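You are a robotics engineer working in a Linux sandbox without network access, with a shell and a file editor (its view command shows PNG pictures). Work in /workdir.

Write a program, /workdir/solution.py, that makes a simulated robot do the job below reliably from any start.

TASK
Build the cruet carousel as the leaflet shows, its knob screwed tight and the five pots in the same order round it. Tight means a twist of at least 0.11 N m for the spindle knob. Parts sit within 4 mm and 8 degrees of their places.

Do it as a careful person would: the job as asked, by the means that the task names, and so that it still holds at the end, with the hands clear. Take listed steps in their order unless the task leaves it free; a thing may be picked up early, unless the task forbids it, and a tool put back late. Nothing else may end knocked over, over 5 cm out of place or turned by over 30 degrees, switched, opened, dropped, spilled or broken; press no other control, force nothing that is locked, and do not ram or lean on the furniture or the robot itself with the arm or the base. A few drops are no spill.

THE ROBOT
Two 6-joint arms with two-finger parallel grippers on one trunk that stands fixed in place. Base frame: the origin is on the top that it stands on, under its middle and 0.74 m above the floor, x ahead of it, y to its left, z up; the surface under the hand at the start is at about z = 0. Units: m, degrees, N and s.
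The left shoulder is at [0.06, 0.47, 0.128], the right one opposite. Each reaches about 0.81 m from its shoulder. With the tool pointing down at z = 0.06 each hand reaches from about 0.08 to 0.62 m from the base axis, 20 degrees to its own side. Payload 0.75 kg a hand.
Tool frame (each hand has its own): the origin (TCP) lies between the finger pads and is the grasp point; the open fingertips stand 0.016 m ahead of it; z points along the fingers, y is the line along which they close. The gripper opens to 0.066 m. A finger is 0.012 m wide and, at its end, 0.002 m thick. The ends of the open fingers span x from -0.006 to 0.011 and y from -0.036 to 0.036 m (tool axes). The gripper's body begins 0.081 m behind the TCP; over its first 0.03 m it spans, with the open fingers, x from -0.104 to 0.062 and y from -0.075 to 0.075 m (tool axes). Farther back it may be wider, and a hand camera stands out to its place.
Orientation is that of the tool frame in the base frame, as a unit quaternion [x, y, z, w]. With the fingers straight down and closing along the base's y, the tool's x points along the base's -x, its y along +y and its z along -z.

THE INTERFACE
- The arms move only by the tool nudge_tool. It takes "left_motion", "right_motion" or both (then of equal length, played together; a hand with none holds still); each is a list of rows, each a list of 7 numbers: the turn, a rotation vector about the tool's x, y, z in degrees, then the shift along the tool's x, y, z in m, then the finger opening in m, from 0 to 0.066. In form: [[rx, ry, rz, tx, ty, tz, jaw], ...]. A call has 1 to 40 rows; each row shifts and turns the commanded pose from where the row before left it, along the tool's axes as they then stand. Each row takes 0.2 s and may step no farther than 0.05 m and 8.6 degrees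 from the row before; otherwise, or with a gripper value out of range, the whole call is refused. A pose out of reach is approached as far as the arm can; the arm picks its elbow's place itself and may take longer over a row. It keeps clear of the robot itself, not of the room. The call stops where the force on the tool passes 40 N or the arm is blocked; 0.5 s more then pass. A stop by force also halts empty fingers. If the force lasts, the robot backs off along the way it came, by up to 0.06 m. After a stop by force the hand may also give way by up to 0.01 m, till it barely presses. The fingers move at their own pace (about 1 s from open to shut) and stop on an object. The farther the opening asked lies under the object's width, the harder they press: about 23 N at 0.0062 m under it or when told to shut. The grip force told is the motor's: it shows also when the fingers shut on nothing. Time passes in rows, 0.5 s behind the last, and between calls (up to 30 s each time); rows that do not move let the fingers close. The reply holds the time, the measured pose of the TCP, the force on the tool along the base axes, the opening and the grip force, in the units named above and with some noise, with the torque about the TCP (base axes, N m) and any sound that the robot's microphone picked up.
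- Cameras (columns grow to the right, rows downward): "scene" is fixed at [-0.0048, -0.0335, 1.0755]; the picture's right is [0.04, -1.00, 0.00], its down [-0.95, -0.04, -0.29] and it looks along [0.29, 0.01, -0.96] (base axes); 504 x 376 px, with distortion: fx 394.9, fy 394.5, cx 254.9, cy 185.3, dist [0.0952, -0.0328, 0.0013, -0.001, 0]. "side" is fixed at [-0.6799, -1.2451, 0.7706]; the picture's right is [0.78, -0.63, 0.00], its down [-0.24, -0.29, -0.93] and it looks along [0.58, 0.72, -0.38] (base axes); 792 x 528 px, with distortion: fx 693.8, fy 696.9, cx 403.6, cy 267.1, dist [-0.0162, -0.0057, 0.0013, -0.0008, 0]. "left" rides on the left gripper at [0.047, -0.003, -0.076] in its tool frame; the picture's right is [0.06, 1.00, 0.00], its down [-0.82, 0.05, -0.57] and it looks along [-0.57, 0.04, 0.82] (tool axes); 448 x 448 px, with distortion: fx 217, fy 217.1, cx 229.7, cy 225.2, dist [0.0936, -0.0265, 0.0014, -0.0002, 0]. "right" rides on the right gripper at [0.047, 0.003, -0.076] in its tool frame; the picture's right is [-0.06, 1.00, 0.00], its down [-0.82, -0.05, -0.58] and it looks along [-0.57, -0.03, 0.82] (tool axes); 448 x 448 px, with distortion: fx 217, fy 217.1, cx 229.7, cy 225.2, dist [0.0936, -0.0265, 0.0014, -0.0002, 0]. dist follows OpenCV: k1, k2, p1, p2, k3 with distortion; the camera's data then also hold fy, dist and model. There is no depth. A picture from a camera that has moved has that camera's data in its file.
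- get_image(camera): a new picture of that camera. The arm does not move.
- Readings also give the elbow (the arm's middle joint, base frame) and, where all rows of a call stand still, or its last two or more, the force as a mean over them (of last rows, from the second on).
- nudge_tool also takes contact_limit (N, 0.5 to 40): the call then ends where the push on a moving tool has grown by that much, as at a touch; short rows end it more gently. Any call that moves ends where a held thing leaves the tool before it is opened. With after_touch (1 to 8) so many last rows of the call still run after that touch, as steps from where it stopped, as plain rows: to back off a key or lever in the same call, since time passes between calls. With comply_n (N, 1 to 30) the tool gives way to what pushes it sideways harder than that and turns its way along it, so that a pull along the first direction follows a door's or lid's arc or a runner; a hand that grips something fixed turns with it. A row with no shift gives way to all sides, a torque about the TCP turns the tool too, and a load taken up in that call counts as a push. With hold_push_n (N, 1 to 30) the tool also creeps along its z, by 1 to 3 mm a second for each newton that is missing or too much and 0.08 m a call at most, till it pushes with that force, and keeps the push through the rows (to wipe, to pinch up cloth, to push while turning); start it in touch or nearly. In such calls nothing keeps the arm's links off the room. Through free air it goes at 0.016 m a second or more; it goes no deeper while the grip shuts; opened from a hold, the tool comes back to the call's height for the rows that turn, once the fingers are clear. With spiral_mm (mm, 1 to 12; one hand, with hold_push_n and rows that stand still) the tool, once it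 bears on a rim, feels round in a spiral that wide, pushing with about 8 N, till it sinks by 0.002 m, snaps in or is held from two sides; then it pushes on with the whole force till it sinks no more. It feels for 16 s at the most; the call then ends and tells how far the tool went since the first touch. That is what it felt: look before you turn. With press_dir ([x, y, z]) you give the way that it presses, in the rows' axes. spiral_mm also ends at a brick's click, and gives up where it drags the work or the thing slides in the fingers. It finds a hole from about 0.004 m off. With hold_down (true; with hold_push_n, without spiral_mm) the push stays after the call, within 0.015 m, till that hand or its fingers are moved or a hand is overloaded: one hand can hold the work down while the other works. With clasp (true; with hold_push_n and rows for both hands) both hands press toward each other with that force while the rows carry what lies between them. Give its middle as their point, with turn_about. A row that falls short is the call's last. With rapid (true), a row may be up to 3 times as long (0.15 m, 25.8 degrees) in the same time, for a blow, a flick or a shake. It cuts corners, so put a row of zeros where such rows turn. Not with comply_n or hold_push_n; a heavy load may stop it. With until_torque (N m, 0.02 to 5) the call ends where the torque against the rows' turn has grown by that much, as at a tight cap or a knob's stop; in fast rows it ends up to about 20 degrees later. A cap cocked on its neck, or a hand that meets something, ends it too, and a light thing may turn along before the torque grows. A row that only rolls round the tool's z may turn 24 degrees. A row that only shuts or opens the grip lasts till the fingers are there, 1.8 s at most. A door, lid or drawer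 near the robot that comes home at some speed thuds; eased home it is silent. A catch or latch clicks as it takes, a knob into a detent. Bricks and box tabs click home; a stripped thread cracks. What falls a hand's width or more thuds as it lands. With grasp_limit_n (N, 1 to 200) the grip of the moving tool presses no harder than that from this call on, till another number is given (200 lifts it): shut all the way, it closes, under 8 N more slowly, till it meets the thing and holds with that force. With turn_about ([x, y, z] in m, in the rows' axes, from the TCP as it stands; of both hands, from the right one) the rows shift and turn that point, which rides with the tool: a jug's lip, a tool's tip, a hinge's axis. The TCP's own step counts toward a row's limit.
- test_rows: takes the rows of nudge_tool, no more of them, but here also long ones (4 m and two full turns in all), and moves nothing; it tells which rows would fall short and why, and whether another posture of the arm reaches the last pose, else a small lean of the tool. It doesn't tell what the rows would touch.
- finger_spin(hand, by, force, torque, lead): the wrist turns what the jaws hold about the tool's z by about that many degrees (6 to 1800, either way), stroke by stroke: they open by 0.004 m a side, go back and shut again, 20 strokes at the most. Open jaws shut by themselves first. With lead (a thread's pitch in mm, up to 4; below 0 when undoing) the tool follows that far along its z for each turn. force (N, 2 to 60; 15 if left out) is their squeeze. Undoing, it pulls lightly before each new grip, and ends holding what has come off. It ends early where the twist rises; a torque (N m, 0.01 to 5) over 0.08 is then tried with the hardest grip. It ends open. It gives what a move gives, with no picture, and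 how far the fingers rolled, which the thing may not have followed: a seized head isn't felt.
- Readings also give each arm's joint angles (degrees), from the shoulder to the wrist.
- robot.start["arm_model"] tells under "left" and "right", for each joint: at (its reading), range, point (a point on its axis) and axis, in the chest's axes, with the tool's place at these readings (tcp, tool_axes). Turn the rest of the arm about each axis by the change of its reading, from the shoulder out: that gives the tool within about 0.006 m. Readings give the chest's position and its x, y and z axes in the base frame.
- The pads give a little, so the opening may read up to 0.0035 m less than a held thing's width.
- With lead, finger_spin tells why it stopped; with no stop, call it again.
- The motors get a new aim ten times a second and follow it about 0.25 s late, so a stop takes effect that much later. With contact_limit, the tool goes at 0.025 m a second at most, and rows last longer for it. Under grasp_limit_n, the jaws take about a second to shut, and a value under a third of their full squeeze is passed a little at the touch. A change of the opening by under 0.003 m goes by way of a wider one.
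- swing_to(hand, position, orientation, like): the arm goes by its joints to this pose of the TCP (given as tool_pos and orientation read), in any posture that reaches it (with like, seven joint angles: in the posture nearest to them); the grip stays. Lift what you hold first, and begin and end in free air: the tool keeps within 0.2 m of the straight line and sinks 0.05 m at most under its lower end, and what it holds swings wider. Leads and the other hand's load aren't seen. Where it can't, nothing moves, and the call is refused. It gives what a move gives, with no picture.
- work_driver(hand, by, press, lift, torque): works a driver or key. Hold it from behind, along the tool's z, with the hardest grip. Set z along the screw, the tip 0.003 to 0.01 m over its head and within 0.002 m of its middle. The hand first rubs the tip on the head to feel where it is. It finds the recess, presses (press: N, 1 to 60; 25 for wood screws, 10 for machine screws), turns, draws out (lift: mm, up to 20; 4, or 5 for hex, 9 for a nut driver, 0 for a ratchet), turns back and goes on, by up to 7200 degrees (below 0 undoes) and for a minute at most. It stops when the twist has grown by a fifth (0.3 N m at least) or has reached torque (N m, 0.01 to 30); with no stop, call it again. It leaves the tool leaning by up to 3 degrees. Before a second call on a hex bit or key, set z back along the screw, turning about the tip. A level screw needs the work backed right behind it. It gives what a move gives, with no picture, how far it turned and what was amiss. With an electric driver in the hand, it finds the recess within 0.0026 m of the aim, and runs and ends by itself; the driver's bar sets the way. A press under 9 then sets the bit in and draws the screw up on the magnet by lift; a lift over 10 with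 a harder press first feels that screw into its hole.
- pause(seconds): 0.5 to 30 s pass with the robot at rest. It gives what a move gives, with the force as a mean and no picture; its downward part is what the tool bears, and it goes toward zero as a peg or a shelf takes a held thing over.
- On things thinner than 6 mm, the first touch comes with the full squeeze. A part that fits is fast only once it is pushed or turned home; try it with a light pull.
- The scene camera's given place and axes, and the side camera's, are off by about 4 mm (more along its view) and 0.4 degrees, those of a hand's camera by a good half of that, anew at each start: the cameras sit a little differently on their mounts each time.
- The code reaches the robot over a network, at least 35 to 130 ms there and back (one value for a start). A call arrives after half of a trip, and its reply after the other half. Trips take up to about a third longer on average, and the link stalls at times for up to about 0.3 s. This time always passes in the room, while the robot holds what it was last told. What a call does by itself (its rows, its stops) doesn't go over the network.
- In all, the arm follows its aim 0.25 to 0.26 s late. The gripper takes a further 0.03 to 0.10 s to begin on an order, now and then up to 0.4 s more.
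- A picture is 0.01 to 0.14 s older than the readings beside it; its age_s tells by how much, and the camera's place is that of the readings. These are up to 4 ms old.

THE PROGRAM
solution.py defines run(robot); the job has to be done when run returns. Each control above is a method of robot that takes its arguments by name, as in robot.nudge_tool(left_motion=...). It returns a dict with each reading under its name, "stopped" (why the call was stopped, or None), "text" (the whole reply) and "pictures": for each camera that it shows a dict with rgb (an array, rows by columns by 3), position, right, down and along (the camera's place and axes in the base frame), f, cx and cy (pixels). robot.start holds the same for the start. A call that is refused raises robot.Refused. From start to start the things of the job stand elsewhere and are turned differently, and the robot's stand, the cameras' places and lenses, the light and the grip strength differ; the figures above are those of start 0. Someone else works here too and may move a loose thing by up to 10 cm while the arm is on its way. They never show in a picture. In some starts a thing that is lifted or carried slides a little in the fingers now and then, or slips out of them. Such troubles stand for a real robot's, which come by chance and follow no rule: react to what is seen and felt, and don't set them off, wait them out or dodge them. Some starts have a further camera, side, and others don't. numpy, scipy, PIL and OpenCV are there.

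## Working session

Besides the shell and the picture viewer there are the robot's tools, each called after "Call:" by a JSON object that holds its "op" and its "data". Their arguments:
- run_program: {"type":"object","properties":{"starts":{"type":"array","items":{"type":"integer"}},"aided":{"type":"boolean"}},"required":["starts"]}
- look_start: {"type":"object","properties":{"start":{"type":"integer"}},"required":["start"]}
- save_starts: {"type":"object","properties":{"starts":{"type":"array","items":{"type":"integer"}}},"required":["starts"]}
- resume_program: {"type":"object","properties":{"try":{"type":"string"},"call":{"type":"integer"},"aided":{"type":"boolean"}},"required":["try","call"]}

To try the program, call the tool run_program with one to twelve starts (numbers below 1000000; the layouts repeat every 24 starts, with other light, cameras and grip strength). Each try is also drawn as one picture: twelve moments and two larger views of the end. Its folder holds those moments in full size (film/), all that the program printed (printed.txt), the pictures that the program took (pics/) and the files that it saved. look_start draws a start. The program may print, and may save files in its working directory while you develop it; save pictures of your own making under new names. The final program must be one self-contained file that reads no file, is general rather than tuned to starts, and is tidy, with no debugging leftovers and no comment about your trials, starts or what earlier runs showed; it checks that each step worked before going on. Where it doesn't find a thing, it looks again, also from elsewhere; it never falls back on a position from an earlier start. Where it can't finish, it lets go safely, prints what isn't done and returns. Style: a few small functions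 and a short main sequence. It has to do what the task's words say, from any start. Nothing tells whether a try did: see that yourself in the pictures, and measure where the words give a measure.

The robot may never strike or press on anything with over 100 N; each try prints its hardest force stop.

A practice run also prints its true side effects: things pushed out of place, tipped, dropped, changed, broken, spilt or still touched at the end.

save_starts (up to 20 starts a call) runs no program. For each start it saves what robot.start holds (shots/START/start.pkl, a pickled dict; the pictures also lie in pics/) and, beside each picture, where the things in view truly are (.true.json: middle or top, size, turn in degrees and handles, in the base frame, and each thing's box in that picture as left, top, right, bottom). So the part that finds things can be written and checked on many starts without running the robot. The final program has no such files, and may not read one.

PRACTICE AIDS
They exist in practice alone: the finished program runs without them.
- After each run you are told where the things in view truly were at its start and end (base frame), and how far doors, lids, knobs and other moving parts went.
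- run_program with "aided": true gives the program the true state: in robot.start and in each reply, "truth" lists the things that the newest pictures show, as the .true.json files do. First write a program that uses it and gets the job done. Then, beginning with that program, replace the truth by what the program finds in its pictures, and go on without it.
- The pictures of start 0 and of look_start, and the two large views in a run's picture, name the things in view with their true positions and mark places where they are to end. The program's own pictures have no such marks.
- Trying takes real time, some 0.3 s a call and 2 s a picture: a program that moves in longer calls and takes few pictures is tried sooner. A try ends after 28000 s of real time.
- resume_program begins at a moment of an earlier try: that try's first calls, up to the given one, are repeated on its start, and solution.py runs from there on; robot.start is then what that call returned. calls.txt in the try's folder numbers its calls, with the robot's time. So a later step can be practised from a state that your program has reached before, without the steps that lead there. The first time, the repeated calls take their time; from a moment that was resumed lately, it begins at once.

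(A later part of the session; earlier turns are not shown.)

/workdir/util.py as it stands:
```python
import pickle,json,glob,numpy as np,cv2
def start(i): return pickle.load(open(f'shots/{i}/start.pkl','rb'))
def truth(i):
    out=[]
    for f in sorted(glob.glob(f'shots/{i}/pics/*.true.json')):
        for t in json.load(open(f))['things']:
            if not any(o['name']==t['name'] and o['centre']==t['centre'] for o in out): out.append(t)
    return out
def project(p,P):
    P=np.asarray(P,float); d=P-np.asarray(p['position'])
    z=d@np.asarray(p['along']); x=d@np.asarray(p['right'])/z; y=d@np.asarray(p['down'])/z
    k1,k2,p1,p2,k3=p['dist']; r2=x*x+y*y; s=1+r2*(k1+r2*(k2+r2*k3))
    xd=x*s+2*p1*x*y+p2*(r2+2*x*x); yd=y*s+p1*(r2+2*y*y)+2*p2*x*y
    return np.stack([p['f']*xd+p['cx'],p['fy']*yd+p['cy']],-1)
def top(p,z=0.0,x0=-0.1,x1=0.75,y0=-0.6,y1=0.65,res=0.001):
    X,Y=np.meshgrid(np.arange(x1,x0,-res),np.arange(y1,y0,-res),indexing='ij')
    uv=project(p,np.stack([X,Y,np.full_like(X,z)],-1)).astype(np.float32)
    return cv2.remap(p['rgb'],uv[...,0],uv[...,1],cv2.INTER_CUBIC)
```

View /workdir/v/top0.png

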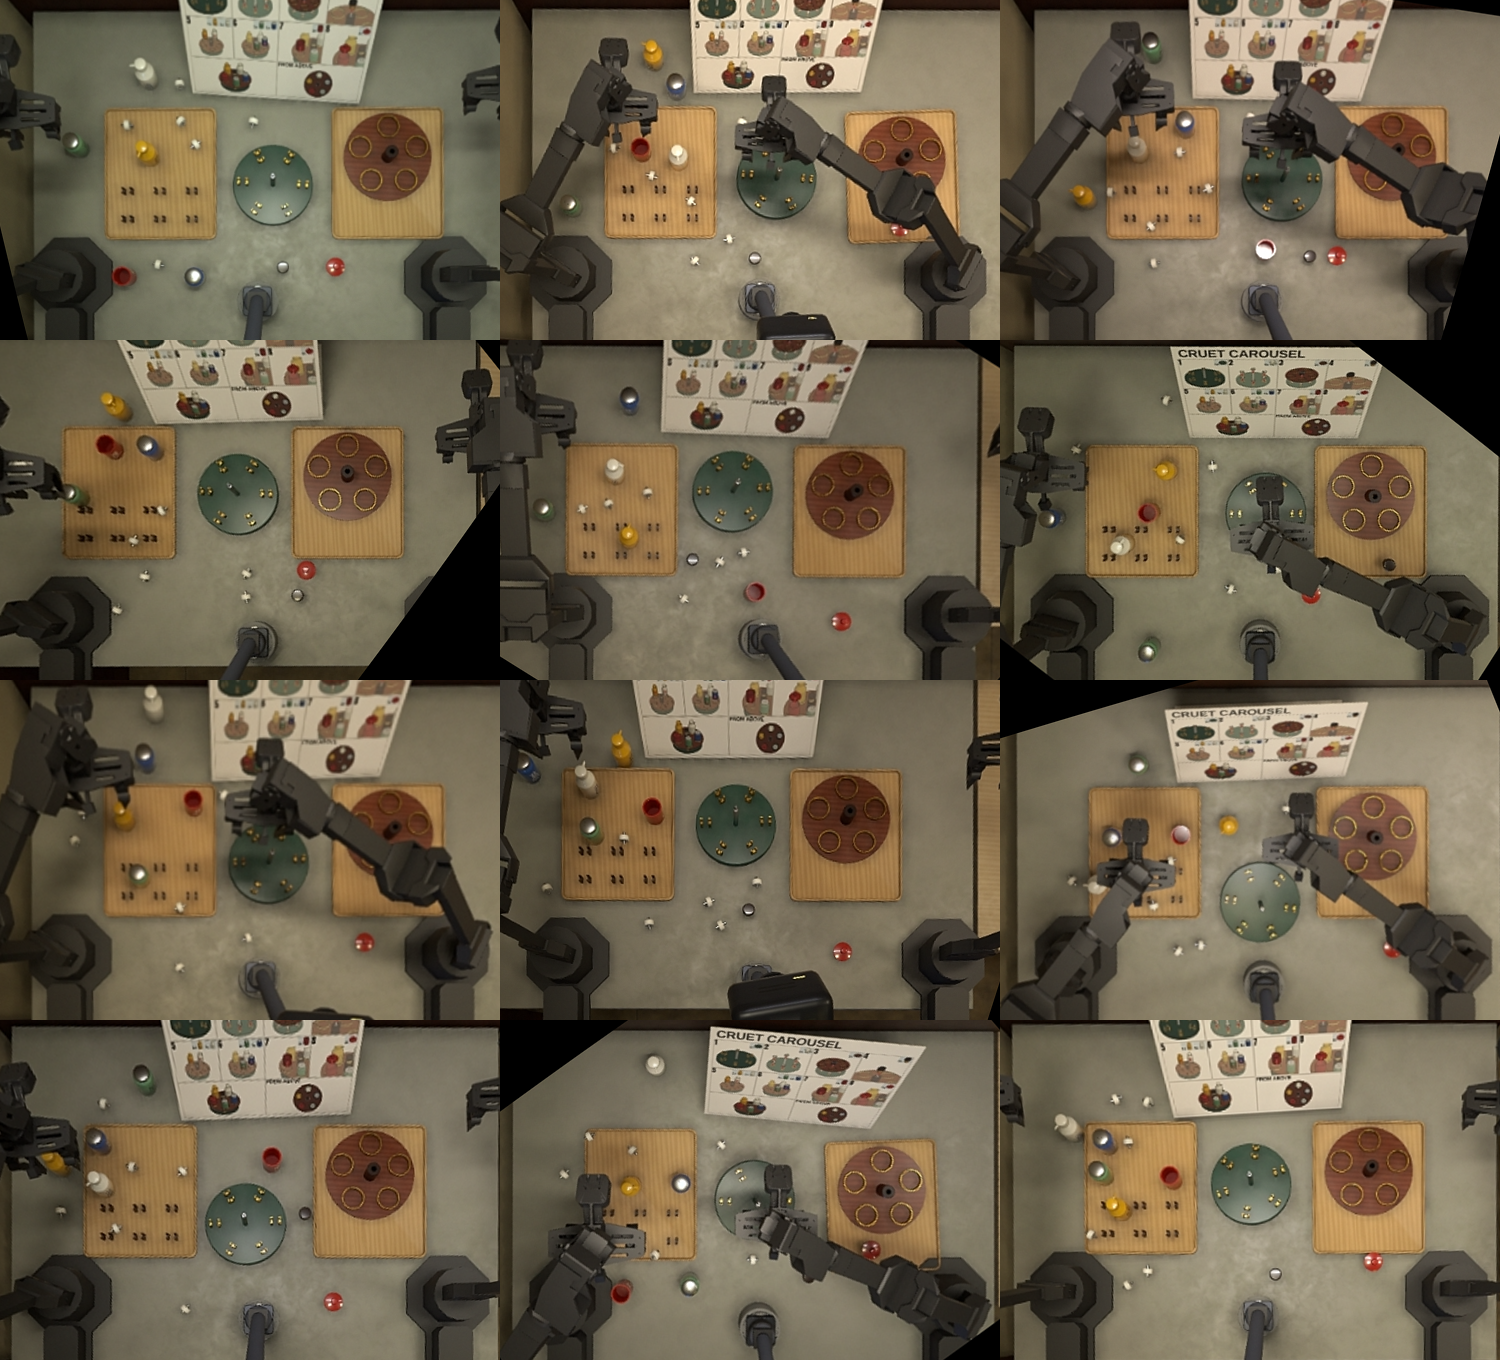

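```bash
cd /workdir; python3 -c "
from util import *
for i in range(24):
    print('---',i)
    T=truth(i)
    print('  '+'; '.join(f\"{t['name'].split()[0] if 'lid' not in t['name'] else 'lid'} {t['centre'][0]:.3f},{t['centre'][1]:.3f}\"+(f\" TILT{t['tilt']} z{t['centre'][2]}\" if t['tilt'] not in (0,10) else '') for t in T))
"
```

```text
--- 0
  cruet 0.290,-0.037; roller 0.093,0.250; roller 0.448,0.191; roller 0.440,0.326; roller 0.391,0.155; roller 0.544,0.195; roller 0.450,0.011; cruet 0.361,-0.325; soy 0.556,0.274; vinegar 0.360,0.269; salt 0.060,0.155; pepper 0.386,0.448; chilli 0.062,0.330; lid 0.086,-0.194; spindle 0.084,-0.061; platter 0.321,-0.325
--- 1
  cruet 0.304,-0.045; roller 0.310,0.267; roller 0.444,0.041; roller 0.378,0.360; roller 0.153,0.073; roller 0.246,0.169; roller 0.099,0.160; cruet 0.352,-0.359; soy 0.347,0.199; vinegar 0.599,0.262; salt 0.526,0.205; pepper 0.231,0.465; chilli 0.369,0.291; lid 0.185,-0.355; spindle 0.104,0.010; roller 0.321,0.245
--- 2
  cruet 0.300,-0.051; roller 0.095,0.266; roller 0.369,0.202; roller 0.186,0.273; roller 0.269,0.373; roller 0.279,0.131; roller 0.456,0.026; cruet 0.361,-0.325; soy 0.368,0.303; vinegar 0.253,0.433; salt 0.429,0.187; pepper 0.619,0.269; chilli 0.124,-0.007; lid 0.114,-0.189; spindle 0.110,-0.118; roller 0.321,0.245
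--- 3
  cruet 0.365,0.047; roller 0.079,0.346; roller 0.324,0.234; roller 0.169,0.026; roller 0.250,0.303; roller 0.111,0.028; roller 0.162,0.278; cruet 0.411,-0.225; soy 0.415,0.538; vinegar 0.571,0.334; salt 0.473,0.255; pepper 0.358,0.440; chilli 0.476,0.356; lid 0.177,-0.122; spindle 0.113,-0.102; platter 0.371,-0.225
--- 4
  cruet 0.367,0.069; roller 0.320,0.443; roller 0.216,0.040; roller 0.099,0.189; roller 0.333,0.378; roller 0.192,0.100; roller 0.361,0.281; cruet 0.361,-0.225; soy 0.405,0.360; vinegar 0.247,0.325; salt 0.581,0.326; pepper 0.314,0.534; chilli 0.115,0.015; lid 0.045,-0.208; spindle 0.196,0.168; platter 0.321,-0.225
--- 5
  cruet 0.318,-0.013; roller 0.597,0.234; roller 0.252,0.198; roller 0.128,0.074; roller 0.432,0.119; roller 0.475,0.457 TILT72 z0.012; roller 0.181,-0.044; cruet 0.361,-0.275; soy 0.243,0.334; vinegar 0.422,0.230; salt 0.305,0.510; pepper -0.016,0.272; chilli 0.319,0.272; lid 0.114,-0.127; spindle 0.192,-0.317; roller 0.321,0.295
--- 6
  cruet 0.288,-0.025; roller 0.343,0.457; roller 0.101,0.027; roller 0.455,0.086; roller 0.413,0.436; roller 0.177,0.195; roller 0.028,0.196; cruet 0.361,-0.325; soy 0.661,0.257; vinegar 0.391,0.329; salt 0.537,0.278; pepper 0.249,0.292; chilli 0.428,0.160; lid 0.091,-0.265; spindle 0.203,-0.366; roller 0.321,0.245
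--- 7
  cruet 0.393,0.051; roller 0.357,0.328; roller 0.250,-0.001; roller 0.143,0.088; roller 0.234,0.520; roller 0.148,0.266; roller 0.201,0.118; cruet 0.411,-0.225; soy 0.483,0.413; vinegar 0.560,0.329; salt 0.522,0.563; pepper 0.366,0.403; chilli 0.417,0.253; lid 0.079,-0.217; spindle 0.179,0.019; roller 0.371,0.345
--- 8
  cruet 0.198,0.007; roller 0.303,0.230; roller 0.092,0.156; roller 0.430,-0.059; roller 0.077,0.213; roller 0.254,0.477; roller 0.191,0.273; cruet 0.361,-0.275; soy 0.250,0.408; vinegar 0.392,0.086; salt 0.364,0.371; pepper 0.541,0.308; chilli 0.369,0.202; lid 0.081,-0.325; spindle 0.184,-0.273; roller 0.321,0.295
--- 9
  cruet 0.238,0.033; roller 0.534,0.384; roller 0.377,0.312; roller 0.269,0.490; roller 0.226,0.351; roller 0.028,0.181; roller 0.366,0.189; cruet 0.361,-0.275; soy 0.325,0.381; vinegar 0.380,0.489; salt 0.431,0.389; pepper 0.583,0.279; chilli 0.391,-0.031; lid 0.046,-0.185; spindle 0.263,-0.113; platter 0.321,-0.275
--- 10
  cruet 0.308,0.010; roller 0.173,0.259 TILT103 z0.017; roller 0.373,0.485; roller 0.160,0.015; roller 0.467,0.421 TILT2 z0.017; roller 0.446,0.095; roller 0.432,0.314; cruet 0.333,-0.310; soy 0.639,0.255; vinegar 0.345,0.314; salt 0.353,0.192; pepper 0.103,0.171; chilli 0.085,0.338; lid 0.184,-0.281; spindle 0.119,-0.123; roller 0.321,0.295
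--- 11
  cruet 0.329,0.019; roller 0.203,0.416; roller 0.541,0.355; roller 0.432,0.323; roller 0.533,0.275; roller 0.079,0.327; roller 0.113,0.278; cruet 0.361,-0.275; soy 0.458,0.460; vinegar 0.263,0.339; salt 0.426,0.374; pepper 0.350,0.384; chilli 0.339,0.213; lid 0.134,-0.286 TILT8 z0.016; spindle 0.104,-0.041; platter 0.321,-0.275
--- 12
  cruet 0.354,0.038; roller 0.574,0.520; roller 0.344,0.461; roller 0.364,0.232; roller 0.410,0.301; roller 0.081,0.202; roller 0.461,0.185 TILT42 z0.012; cruet 0.411,-0.225; soy 0.644,0.458; vinegar 0.605,0.379; salt 0.487,0.302; pepper 0.329,0.382; chilli 0.153,0.177; lid 0.062,-0.226; spindle 0.138,-0.133; roller 0.371,0.345
--- 13
  cruet 0.350,0.015; roller 0.345,0.508; roller 0.087,0.039; roller 0.240,0.380; roller 0.460,0.469; roller 0.391,0.188; roller 0.122,0.211; cruet 0.334,-0.301; soy 0.555,0.449; vinegar 0.329,0.204; salt 0.079,0.120; pepper 0.311,0.370; chilli 0.362,0.289; lid 0.097,-0.135; spindle 0.119,-0.052; platter 0.321,-0.275
--- 14
  cruet 0.308,0.010; roller 0.296,0.121 TILT130 z0.012; roller 0.109,0.131; roller 0.271,0.335; roller 0.510,0.468; roller 0.337,0.174 TILT8 z0.017; roller 0.121,0.012; cruet 0.361,-0.275; soy 0.207,0.362; vinegar 0.556,0.336; salt 0.121,0.208; pepper 0.383,0.384; chilli 0.226,0.276; lid 0.102,-0.296; spindle 0.091,-0.188; platter 0.321,-0.275
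--- 15
  cruet 0.343,0.029; roller 0.026,0.207; roller 0.169,-0.053; roller 0.379,0.395; roller 0.181,0.344; roller 0.309,0.476 TILT41 z0.012; roller 0.366,0.222; cruet 0.351,-0.238; soy 0.278,0.459; vinegar 0.266,0.338; salt 0.397,0.507; pepper 0.074,0.338; chilli 0.345,0.322; lid 0.147,0.014; spindle 0.178,-0.216; platter 0.311,-0.239
--- 16
  cruet 0.356,0.004; roller 0.191,0.487; roller 0.005,0.334; roller 0.083,0.208; roller 0.547,0.303; roller 0.098,0.081; roller 0.324,0.205; cruet 0.361,-0.275; soy 0.436,0.379; vinegar 0.398,0.290; salt 0.509,0.441; pepper 0.326,0.283; chilli 0.129,-0.033; lid 0.072,-0.172; spindle -0.013,-0.244; platter 0.321,-0.275
--- 17
  cruet 0.337,-0.015; roller 0.385,0.347; roller 0.484,0.041; roller 0.168,0.064; roller 0.248,0.187 TILT135 z0.017; roller 0.365,0.180; roller 0.344,0.244; cruet 0.380,-0.282; soy 0.239,0.478; vinegar 0.485,0.379; salt 0.605,0.271; pepper 0.640,0.430; chilli 0.406,0.286; lid 0.121,-0.128; spindle 0.503,-0.045; roller 0.371,0.295
--- 18
  cruet 0.230,0.024; roller 0.612,0.267; roller 0.057,0.242; roller 0.468,0.386; roller 0.311,0.373; roller 0.362,0.313; roller 0.245,0.331; cruet 0.340,-0.269; soy 0.348,0.214; vinegar 0.430,0.085; salt 0.449,0.491; pepper 0.422,0.190; chilli 0.123,0.203; lid 0.160,-0.302; spindle 0.377,-0.055; platter 0.300,-0.270
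--- 19
  cruet 0.353,0.052; roller 0.029,0.211; roller 0.203,0.179 TILT90 z0.012; roller 0.414,0.341; roller 0.336,0.227; roller 0.184,-0.020; roller 0.077,0.060; cruet 0.361,-0.225; soy 0.436,0.429; vinegar 0.550,0.301; salt 0.482,0.552; pepper 0.335,0.429; chilli 0.247,0.376; lid 0.056,-0.234; spindle 0.190,-0.325; roller 0.321,0.345
--- 20
  cruet 0.227,0.005; roller 0.350,0.498; roller 0.326,0.298; roller 0.262,0.242; roller 0.472,0.315; roller 0.046,0.238; roller 0.327,0.380; cruet 0.361,-0.275; soy 0.205,0.504; vinegar 0.509,0.409; salt 0.400,0.306; pepper 0.606,0.290; chilli 0.424,0.076; lid 0.194,-0.368; spindle 0.025,-0.209; platter 0.321,-0.275
--- 21
  cruet 0.282,0.066; roller 0.383,0.429 TILT135 z0.017; roller 0.472,0.400; roller 0.455,0.038; roller 0.316,0.529; roller 0.515,0.171; roller 0.503,0.341; cruet 0.411,-0.225; soy 0.391,0.554; vinegar 0.476,0.269; salt 0.472,0.102; pepper 0.058,0.330; chilli 0.361,0.271; lid 0.125,-0.272; spindle 0.277,-0.071; platter 0.371,-0.225
--- 22
  cruet 0.305,-0.061; roller 0.220,0.052 TILT162 z0.012; roller 0.467,0.054 TILT135 z0.012; roller 0.079,-0.044; roller 0.303,0.468; roller 0.236,0.172; roller 0.409,0.414; cruet 0.361,-0.325; soy 0.337,0.296; vinegar 0.443,0.206; salt 0.517,0.438; pepper 0.404,0.353 TILT91 z0.028; chilli 0.558,0.314; lid 0.090,-0.298; spindle 0.188,-0.448; cruet 0.603,-0.015
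--- 23
  cruet 0.283,-0.005; roller 0.496,0.414; roller 0.166,0.275; roller 0.475,-0.015; roller 0.412,0.419; roller 0.383,0.490; roller 0.278,0.196 TILT135 z0.017; cruet 0.411,-0.275; soy 0.618,0.259; vinegar 0.297,0.341; salt 0.361,0.189; pepper 0.691,0.359; chilli 0.396,0.297; lid 0.257,-0.238; spindle 0.158,-0.164; roller 0.371,0.295
```

View /workdir/v/top1.png

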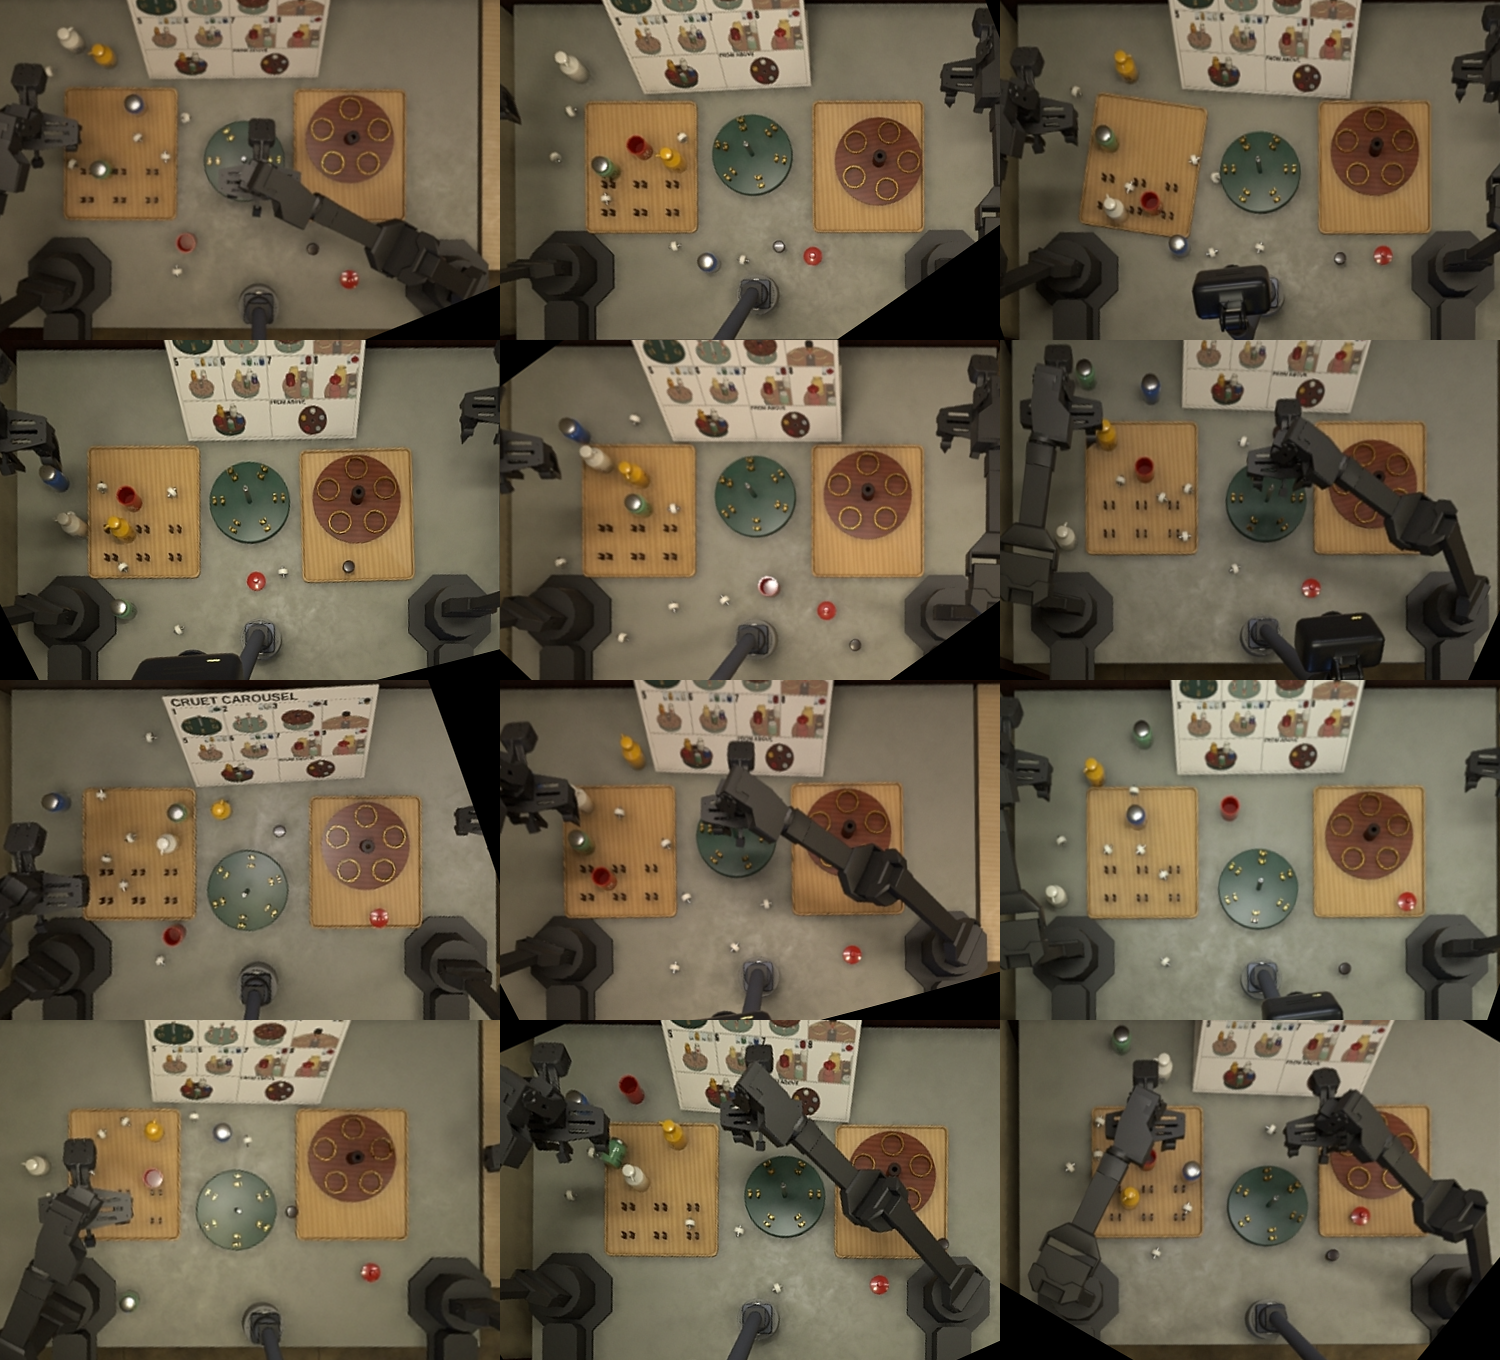

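```bash
cd /workdir; cat > solution.py <<'E'
import numpy as np, pickle, time
from scipy.spatial.transform import Rotation as Rot

def pose(r,h): return np.array(r[h+'_tool_pos']), Rot.from_quat(r[h+'_orientation'])
DOWN=Rot.from_quat([0,1,0,0])
def ori(yaw,pitch=0): return Rot.from_euler('z',yaw,degrees=True)*Rot.from_euler('y',-pitch,degrees=True)*DOWN
def rows(p0,R0,p1,R1,jaw,step=0.03,turn=7):
    rv=(R0.inv()*R1).as_rotvec()
    n=int(max(1,np.ceil(np.linalg.norm(p1-p0)/step),np.ceil(np.degrees(np.linalg.norm(rv))/turn)))
    out=[];R=R0
    for i in range(n):
        out.append(list(np.degrees(rv/n))+list(R.inv().apply((p1-p0)/n))+[jaw]); R=R*Rot.from_rotvec(rv/n)
    return out
def run(robot):
    r=robot.start; log=[]
    cmd={h:pose(r,h) for h in ('left','right')}
    def go(h,p,R,jaw=0.066,pic=True):
        p=np.array(p,float)
        t=time.time()
        r=robot.nudge_tool(**{h+'_motion':rows(*cmd[h],p,R,jaw)})
        cmd[h]=(p,R); q,Q=pose(r,h)
        print(h,'cmd',p,'err',np.round(q-p,4),np.round((Q*R.inv()).as_rotvec(degrees=True),2),r['stopped'],list(r['pictures']),round(time.time()-t,2),r[h+'_ft_force'],r[h+'_joint angles'])
        if not log: print(r['text'])
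        log.append(r)
        if pic:
            r=robot.get_image(camera=h); log.append(r)
        return r
    go('left',[0.40,0.05,0.25],ori(0,45))
    go('left',[0.48,0.08,0.25],ori(0,55))
    go('left',[0.48,-0.08,0.25],ori(0,55))
    go('left',[0.46,0.05,0.17],ori(0,55))
    go('left',[0.46,-0.1,0.14],ori(0,55))
    go('left',[0.33,-0.037,0.2],ori(0))
    go('left',[0.29,0.05,0.08],ori(0))
    go('left',[0.29,0.045,0.055],ori(0),0.03)
    go('left',[0.39,0.155,0.12],ori(0),0.066)
    go('left',[0.39,0.155,0.05],ori(0),0.066)
    go('left',[0.39,0.155,0.05],ori(0),0.0)
    go('left',[0.39,0.155,0.2],ori(0),0.066)
    go('right',[0.37,-0.325,0.15],ori(0),0.066)
    go('right',[0.11,-0.12,0.12],ori(0),0.066)
    r=robot.get_image(camera='scene'); print(r['text']); print(r.get('truth'))
    pickle.dump(log,open('log.pkl','wb'))
E
```

```text
(no output)
```

Call:
{"op": "run_program", "data": {"starts": [0], "aided": true}}

```text
start 0: the program ran to its end; ended at 27 s after 29 calls; force stops 0; side effects: none; picture: runs/004_start0/film.png
truly, at the start (base frame, m): cruet stand base middle [0.29, -0.037, 0.051], turned -93.0 degrees; roller middle [0.093, 0.25, 0.012], turned -102.0 degrees; roller middle [0.448, 0.191, 0.017], turned 45.0 degrees; roller middle [0.44, 0.326, 0.017], turned -90.0 degrees; roller middle [0.391, 0.155, 0.017], turned -55.0 degrees; roller middle [0.544, 0.195, 0.012], turned 6.0 degrees; roller middle [0.45, 0.011, 0.012], turned 167.0 degrees; cruet platter middle [0.361, -0.325, 0.028], turned -90.0 degrees; soy cruet middle [0.556, 0.274, 0.043], turned 97.0 degrees; vinegar cruet middle [0.36, 0.269, 0.048], turned 161.0 degrees; salt shaker middle [0.06, 0.155, 0.032], turned -53.0 degrees; pepper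 shaker middle [0.386, 0.448, 0.032], turned -172.0 degrees; chilli pot middle [0.062, 0.33, 0.023], turned -141.0 degrees; chilli pot lid middle [0.086, -0.194, 0.014], turned 171.0 degrees; spindle knob middle [0.084, -0.061, 0.014], turned -60.0 degrees; platter tray middle [0.321, -0.325, 0.006], turned -90.0 degrees
truly, at the end (base frame, m): cruet stand base middle [0.29, -0.037, 0.051], turned -93.0 degrees; roller middle [0.093, 0.25, 0.012], turned -102.0 degrees; roller middle [0.448, 0.191, 0.017], turned 45.0 degrees; roller middle [0.44, 0.326, 0.017], turned -90.0 degrees; roller middle [0.391, 0.155, 0.017], turned -55.0 degrees; roller middle [0.544, 0.195, 0.012], turned 6.0 degrees; roller middle [0.45, 0.011, 0.012], turned 167.0 degrees; cruet platter middle [0.361, -0.325, 0.028], turned -90.0 degrees; soy cruet middle [0.556, 0.274, 0.043], turned 97.0 degrees; vinegar cruet middle [0.36, 0.269, 0.048], turned 161.0 degrees; salt shaker middle [0.06, 0.155, 0.032], turned -53.0 degrees; pepper shaker middle [0.386, 0.448, 0.032], turned -172.0 degrees; chilli pot middle [0.062, 0.33, 0.023], turned -141.0 degrees; chilli pot lid middle [0.086, -0.194, 0.014], turned 171.0 degrees; spindle knob middle [0.084, -0.061, 0.014], turned -60.0 degrees; roller tray middle [0.321, 0.245, 0.013], turned -90.0 degrees
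  0.  ] None [] 1.84 [0.6, -0.2, 3.8] [24.8, -2.0, 0.0, 106.6, -0.2, 74.9, 24.8]
right cmd [ 0.11 -0.12  0.12] err [ 0.0008 -0.0051 -0.003 ] [-0.92 -0.57  0.  ] None [] 3.1 [-1.4, -8.7, -1.5] [82.0, 2.3, 0.0, 108.9, -0.8, 69.6, 82.2]
taken
[{'name': 'cruet stand base', 'centre': [0.29, -0.037, 0.051], 'size': [0.2, 0.2, 0.102], 'yaw': -93.0, 'tilt': 0, 'foot_top_z': [0.0, 0.102]}, {'name': 'roller', 'centre': [0.093, 0.25, 0.012], 'size': [0.03, 0.024, 0.024], 'yaw': -102.0, 'tilt': 10, 'foot_top_z': [-0.003, 0.026]}, {'name': 'roller', 'centre': [0.448, 0.191, 0.017], 'size': [0.03, 0.024, 0.024], 'yaw': 45.0, 'tilt': 10, 'foot_top_z': [0.002, 0.031]}, {'name': 'roller', 'centre': [0.44, 0.326, 0.017], 'size': [0.03, 0.024, 0.024], 'yaw': -90.0, 'tilt': 10, 'foot_top_z': [0.002, 0.031]}, {'name': 'roller', 'centre': [0.391, 0.155, 0.017], 'size': [0.03, 0.024, 0.024], 'yaw': -55.0, 'tilt': 10, 'foot_top_z': [0.002, 0.031]}, {'name': 'roller', 'centre': [0.544, 0.195, 0.012], 'size': [0.03, 0.024, 0.024], 'yaw': 6.0, 'tilt': 10, 'foot_top_z': [-0.003, 0.026]}, {'name': 'roller', 'centre': [0.45, 0.011, 0.012], 'size': [0.03, 0.024, 0.024], 'yaw': 167.0, 'tilt': 10, 'foot_top_z': [-0.003, 0.026]}, {'name': 'cruet platter', 'centre': [0.361, -0.325, 0.028], 'size': [0.22, 0.22, 0.046], 'yaw': -90.0, 'tilt': 0, 'foot_top_z': [0.005, 0.051]}, {'name': 'soy cruet', 'centre': [0.556, 0.274, 0.043], 'size': [0.048, 0.046, 0.086], 'yaw': 97.0, 'tilt': 0, 'foot_top_z': [0.0, 0.086]}, {'name': 'vinegar cruet', 'centre': [0.36, 0.269, 0.048], 'size': [0.048, 0.046, 0.086], 'yaw': 161.0, 'tilt': 0, 'foot_top_z': [0.005, 0.091]}, {'name': 'salt shaker', 'centre': [0.06, 0.155, 0.032], 'size': [0.046, 0.046, 0.064], 'yaw': -53.0, 'tilt': 0, 'foot_top_z': [0.0, 0.064]}, {'name': 'pepper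 shaker', 'centre': [0.386, 0.448, 0.032], 'size': [0.046, 0.046, 0.064], 'yaw': -172.0, 'tilt': 0, 'foot_top_z': [0.0, 0.064]}, {'name': 'chilli pot', 'centre': [0.062, 0.33, 0.023], 'size': [0.046, 0.046, 0.046], 'yaw': -141.0, 'tilt': 0, 'foot_top_z': [0.0, 0.046]}, {'name': 'chilli pot lid', 'centre': [0.086, -0.194, 0.014], 'size': [0.047, 0.047, 0.028], 'yaw': 171.0, 'tilt': 0, 'foot_top_z': [0.0, 0.028]}, {'name': 'spindle knob', 'centre': [0.084, -0.061, 0.014], 'size': [0.03, 0.03, 0.028], 'yaw': -60.0, 'tilt': 0, 'foot_top_z': [0.0, 0.028]}, {'name': 'roller tray', 'centre': [0.321, 0.245, 0.013], 'size': [0.28, 0.33, 0.026], 'yaw': -90.0, 'tilt': 0, 'foot_top_z': [0.0, 0.026]}]
```

```bash
cd /workdir; ls runs/004_start0 runs/004_start0/pics runs/004_start0/film; head -c 3500 runs/004_start0/printed.txt; cat runs/004_start0/calls.txt | head -8; python3 -c "
import cv2,glob,numpy as np
fs=sorted(glob.glob('runs/004_start0/pics/*.png'))
ims=[cv2.imread(f) for f in fs if ('left' in f or 'right' in f) and '000' not in f]
cv2.imwrite('v/a.png',np.vstack([np.hstack([cv2.resize(cv2.rotate(i,cv2.ROTATE_180),None,fx=1.7,fy=1.7,interpolation=cv2.INTER_CUBIC) for i in ims[1+r*2:1+r*2+2]]) for r in range(2)]))
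cv2.imwrite('v/b.png',np.vstack([np.hstack(ims[5+r*3:5+r*3+3]) for r in range(3)]))
"
```

```text
runs/004_start0:
calls.txt
film
film.png
log.pkl
pics
printed.txt
solution.py

runs/004_start0/film:
00_0s.png
01_6s.png
02_6s.png
03_12s.png
04_12s.png
05_17s.png
06_17s.png
07_24s.png
08_24s.png
09_27s.png
10_27s.png
11_27s.png

runs/004_start0/pics:
000_left.json
000_left.png
000_right.json
000_right.png
000_scene.json
000_scene.png
000_side.json
000_side.png
002_left.json
002_left.png
004_left.json
004_left.png
007_left.json
007_left.png
009_left.json
009_left.png
011_left.json
011_left.png
014_left.json
014_left.png
016_left.json
016_left.png
018_left.json
018_left.png
021_left.json
021_left.png
023_left.json
023_left.png
025_left.json
025_left.png
027_left.json
027_left.png
030_right.json
030_right.png
032_right.json
032_right.png
033_scene.json
033_scene.png
left cmd [0.4  0.05 0.25] err [-0.0015  0.0024 -0.0044] [ 0.81  0.18 -0.16] None [] 3.93 [-5.0, 13.0, -5.3] [64.7, 21.0, 0.0, 68.8, -42.0, 72.9, 70.7]
t: 3.2
left_tool_pos: [0.3985, 0.0524, 0.2456]
left_orientation: [0.004, 0.924, 0.006, 0.381]
left_ft_force: [-5.0, 13.0, -5.3]
left_torque: [-0.18, 0.04, -0.12]
left_grip_width: 0.0661
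left_grasp_force: 0.0
left_joint angles: [64.7, 21.0, 0.0, 68.8, -42.0, 72.9, 70.7]
left_elbow: [0.129, 0.3216, 0.385]
right_tool_pos: [0.3958, -0.4698, 0.2042]
right_orientation: [0.002, 1.0, 0.0, -0.006]
right_ft_force: [0.4, 0.2, 0.9]
right_torque: [-0.02, 0.07, -0.03]
right_grip_width: 0.0659
right_grasp_force: 0.1
right_joint angles: [0.0, -3.8, 0.0, 99.1, 0.0, 85.5, 0.2]
right_elbow: [0.1002, -0.4684, 0.43]
left joints allow a turn about the tool's z of: [240.0, -100.0]
chest position: [0.0, -0.0002, 0.1278]
chest axes: [[1.0, 0.0, 0.0], [0.0, 1.0, 0.0], [0.0, 0.0, 1.0]]
left cmd [0.48 0.08 0.25] err [-0.0027 -0.0008  0.003 ] [ 0.1  -0.13  0.05] None [] 1.85 [1.1, -3.9, 4.5] [57.1, 21.7, 0.0, 71.6, -51.6, 61.5, 72.5]
left cmd [ 0.48 -0.08  0.25] err [-0.0004  0.054  -0.0047] [ 0.67 -0.18 -0.04] None [] 1.74 [-5.7, 11.7, -2.6] [62.8, 53.3, 0.0, 17.2, -47.9, 80.9, 57.6]
left cmd [0.46 0.05 0.17] err [ 0.0009  0.0509 -0.0175] [1.74 0.74 0.13] None [] 1.78 [6.9, -12.3, -1.3] [57.4, 21.6, 0.0, 91.1, -61.6, 52.1, 90.3]
left cmd [ 0.46 -0.1   0.14] err [ 0.0006  0.0565 -0.0054] [ 0.67 -0.28 -0.04] None [] 1.92 [-8.2, 19.8, -1.7] [65.3, 49.9, 0.0, 45.4, -54.4, 67.1, 79.3]
left cmd [ 0.33  -0.037  0.2  ] err [ 0.0017  0.0521 -0.0256] [ 2.75  0.34 -0.34] None [] 2.44 [-2.3, 2.8, -6.9] [59.6, 42.0, 0.0, 35.9, -1.1, 104.6, 59.0]
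left cmd [0.29 0.05 0.08] err [-0.0008  0.0539 -0.015 ] [ 2.06  0.46 -0.46] None [] 1.82 [6.3, -11.9, -1.6] [58.3, 21.3, 0.0, 92.5, -0.8, 68.2, 58.2]
left cmd [0.29  0.045 0.055] err [0.0015 0.0538 0.0003] [-0.11 -0.57 -0.46] None [] 1.53 [2.2, -2.5, 4.2] [58.3, 21.6, 0.0, 94.1, -0.5, 63.9, 58.0]
left cmd [0.39  0.155 0.12 ] err [-0.0025  0.0552 -0.0178] [ 1.72  1.26 -0.11] None [] 1.93 [-0.4, 0.5, -7.3] [38.7, 16.4, 0.0, 92.6, -0.5, 73.2, 38.6]
left cmd [0.39  0.155 0.05 ] err [0.0015 0.0531 0.0033] [ 0.11 -0.57 -0.23] None [] 1.19 [1.6, -0.9, 4.9] [38.5, 19.2, 0.0, 98.3, -0.5, 62.1, 38.5]
left cmd [0.39  0.155 0.05 ] err [0.0011 0.0537 0.0005] [ 0.23 -0.46 -0.34] None [] 1.59 [2.7, -2.5, 3.4] [38.5, 19.4, 0.0, 98.6, -0.4, 61.7, 38.4]
left cmd [0.39  0.155 0.2  ] err [-0.0003  0.0551 -0.0182] [1.49 1.26 0.  ] None [] 2.04 [0.3, 0.1, -7.0] [38.4, 13.4, 0.0, 81.3, -0.3, 87.3, 38.4]
right cmd [ 0.37  -0.325  0.15 ] err [ 0.0003 -0.0023  0.0047] [ 0.11 -0.57  0.  ] None [] 1.84 [0.6, -0.2, 3.8] [24.8, -2.0, 0.0, 106.6, -0.2, 74.9, 24.8]
right cmd [ 0.11 -0.12  0.12] err [ 0.0008 -0.0051 -0.003 ] [-0.92 -0.57  0.  ] None [] 3.1 [-1.4, -8.7, -1.5] [82.0, 2.3, 0.0, 108.9, -0.8, 69.6, 82.2]
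taken
[{'name': 'cruet stand base', 'centre': [0.29, -0.037, 0.051], 'size': [0.2, 0.2, 0.102], 'yaw': -93.0, 'tilt': 0, 'foot_top_z': [0.0, 0.102]}, {'name': 'roller', 'centre': [0.093, 0.25, 0.012], 'size': [0.03, 0.024, 0.024], 'yaw': -102.0, 'tilt': 10, 'foot_top_z': [-0.003, 0.026]}, {'name': 'roller', 'centre': [0.448, 0.191, 0.017], 'size': [0.03, 0.024, 0.024], 'yaw': 45.0, 'tilt': 10, 'foot_top_z': [0.002, 0.031]}, {'name': 'roller', 'centre': [0.44, 0.326, 0.017], 'size': [0.03, 0.024, 0.024], 'yaw': -90.0, 'tilt': 10, 'foot_top_z': [0.002, 0.031]}, {'name': 'roller', 'centre': [0.391, 0.155, 0.0171 3.2 s nudge_tool
2 3.3 s get_image
3 4.5 s nudge_tool
4 4.5 s get_image
5 6.2 s nudge_tool
6 6.3 s get_image
7 8.2 s nudge_tool
8 8.3 s get_image
```

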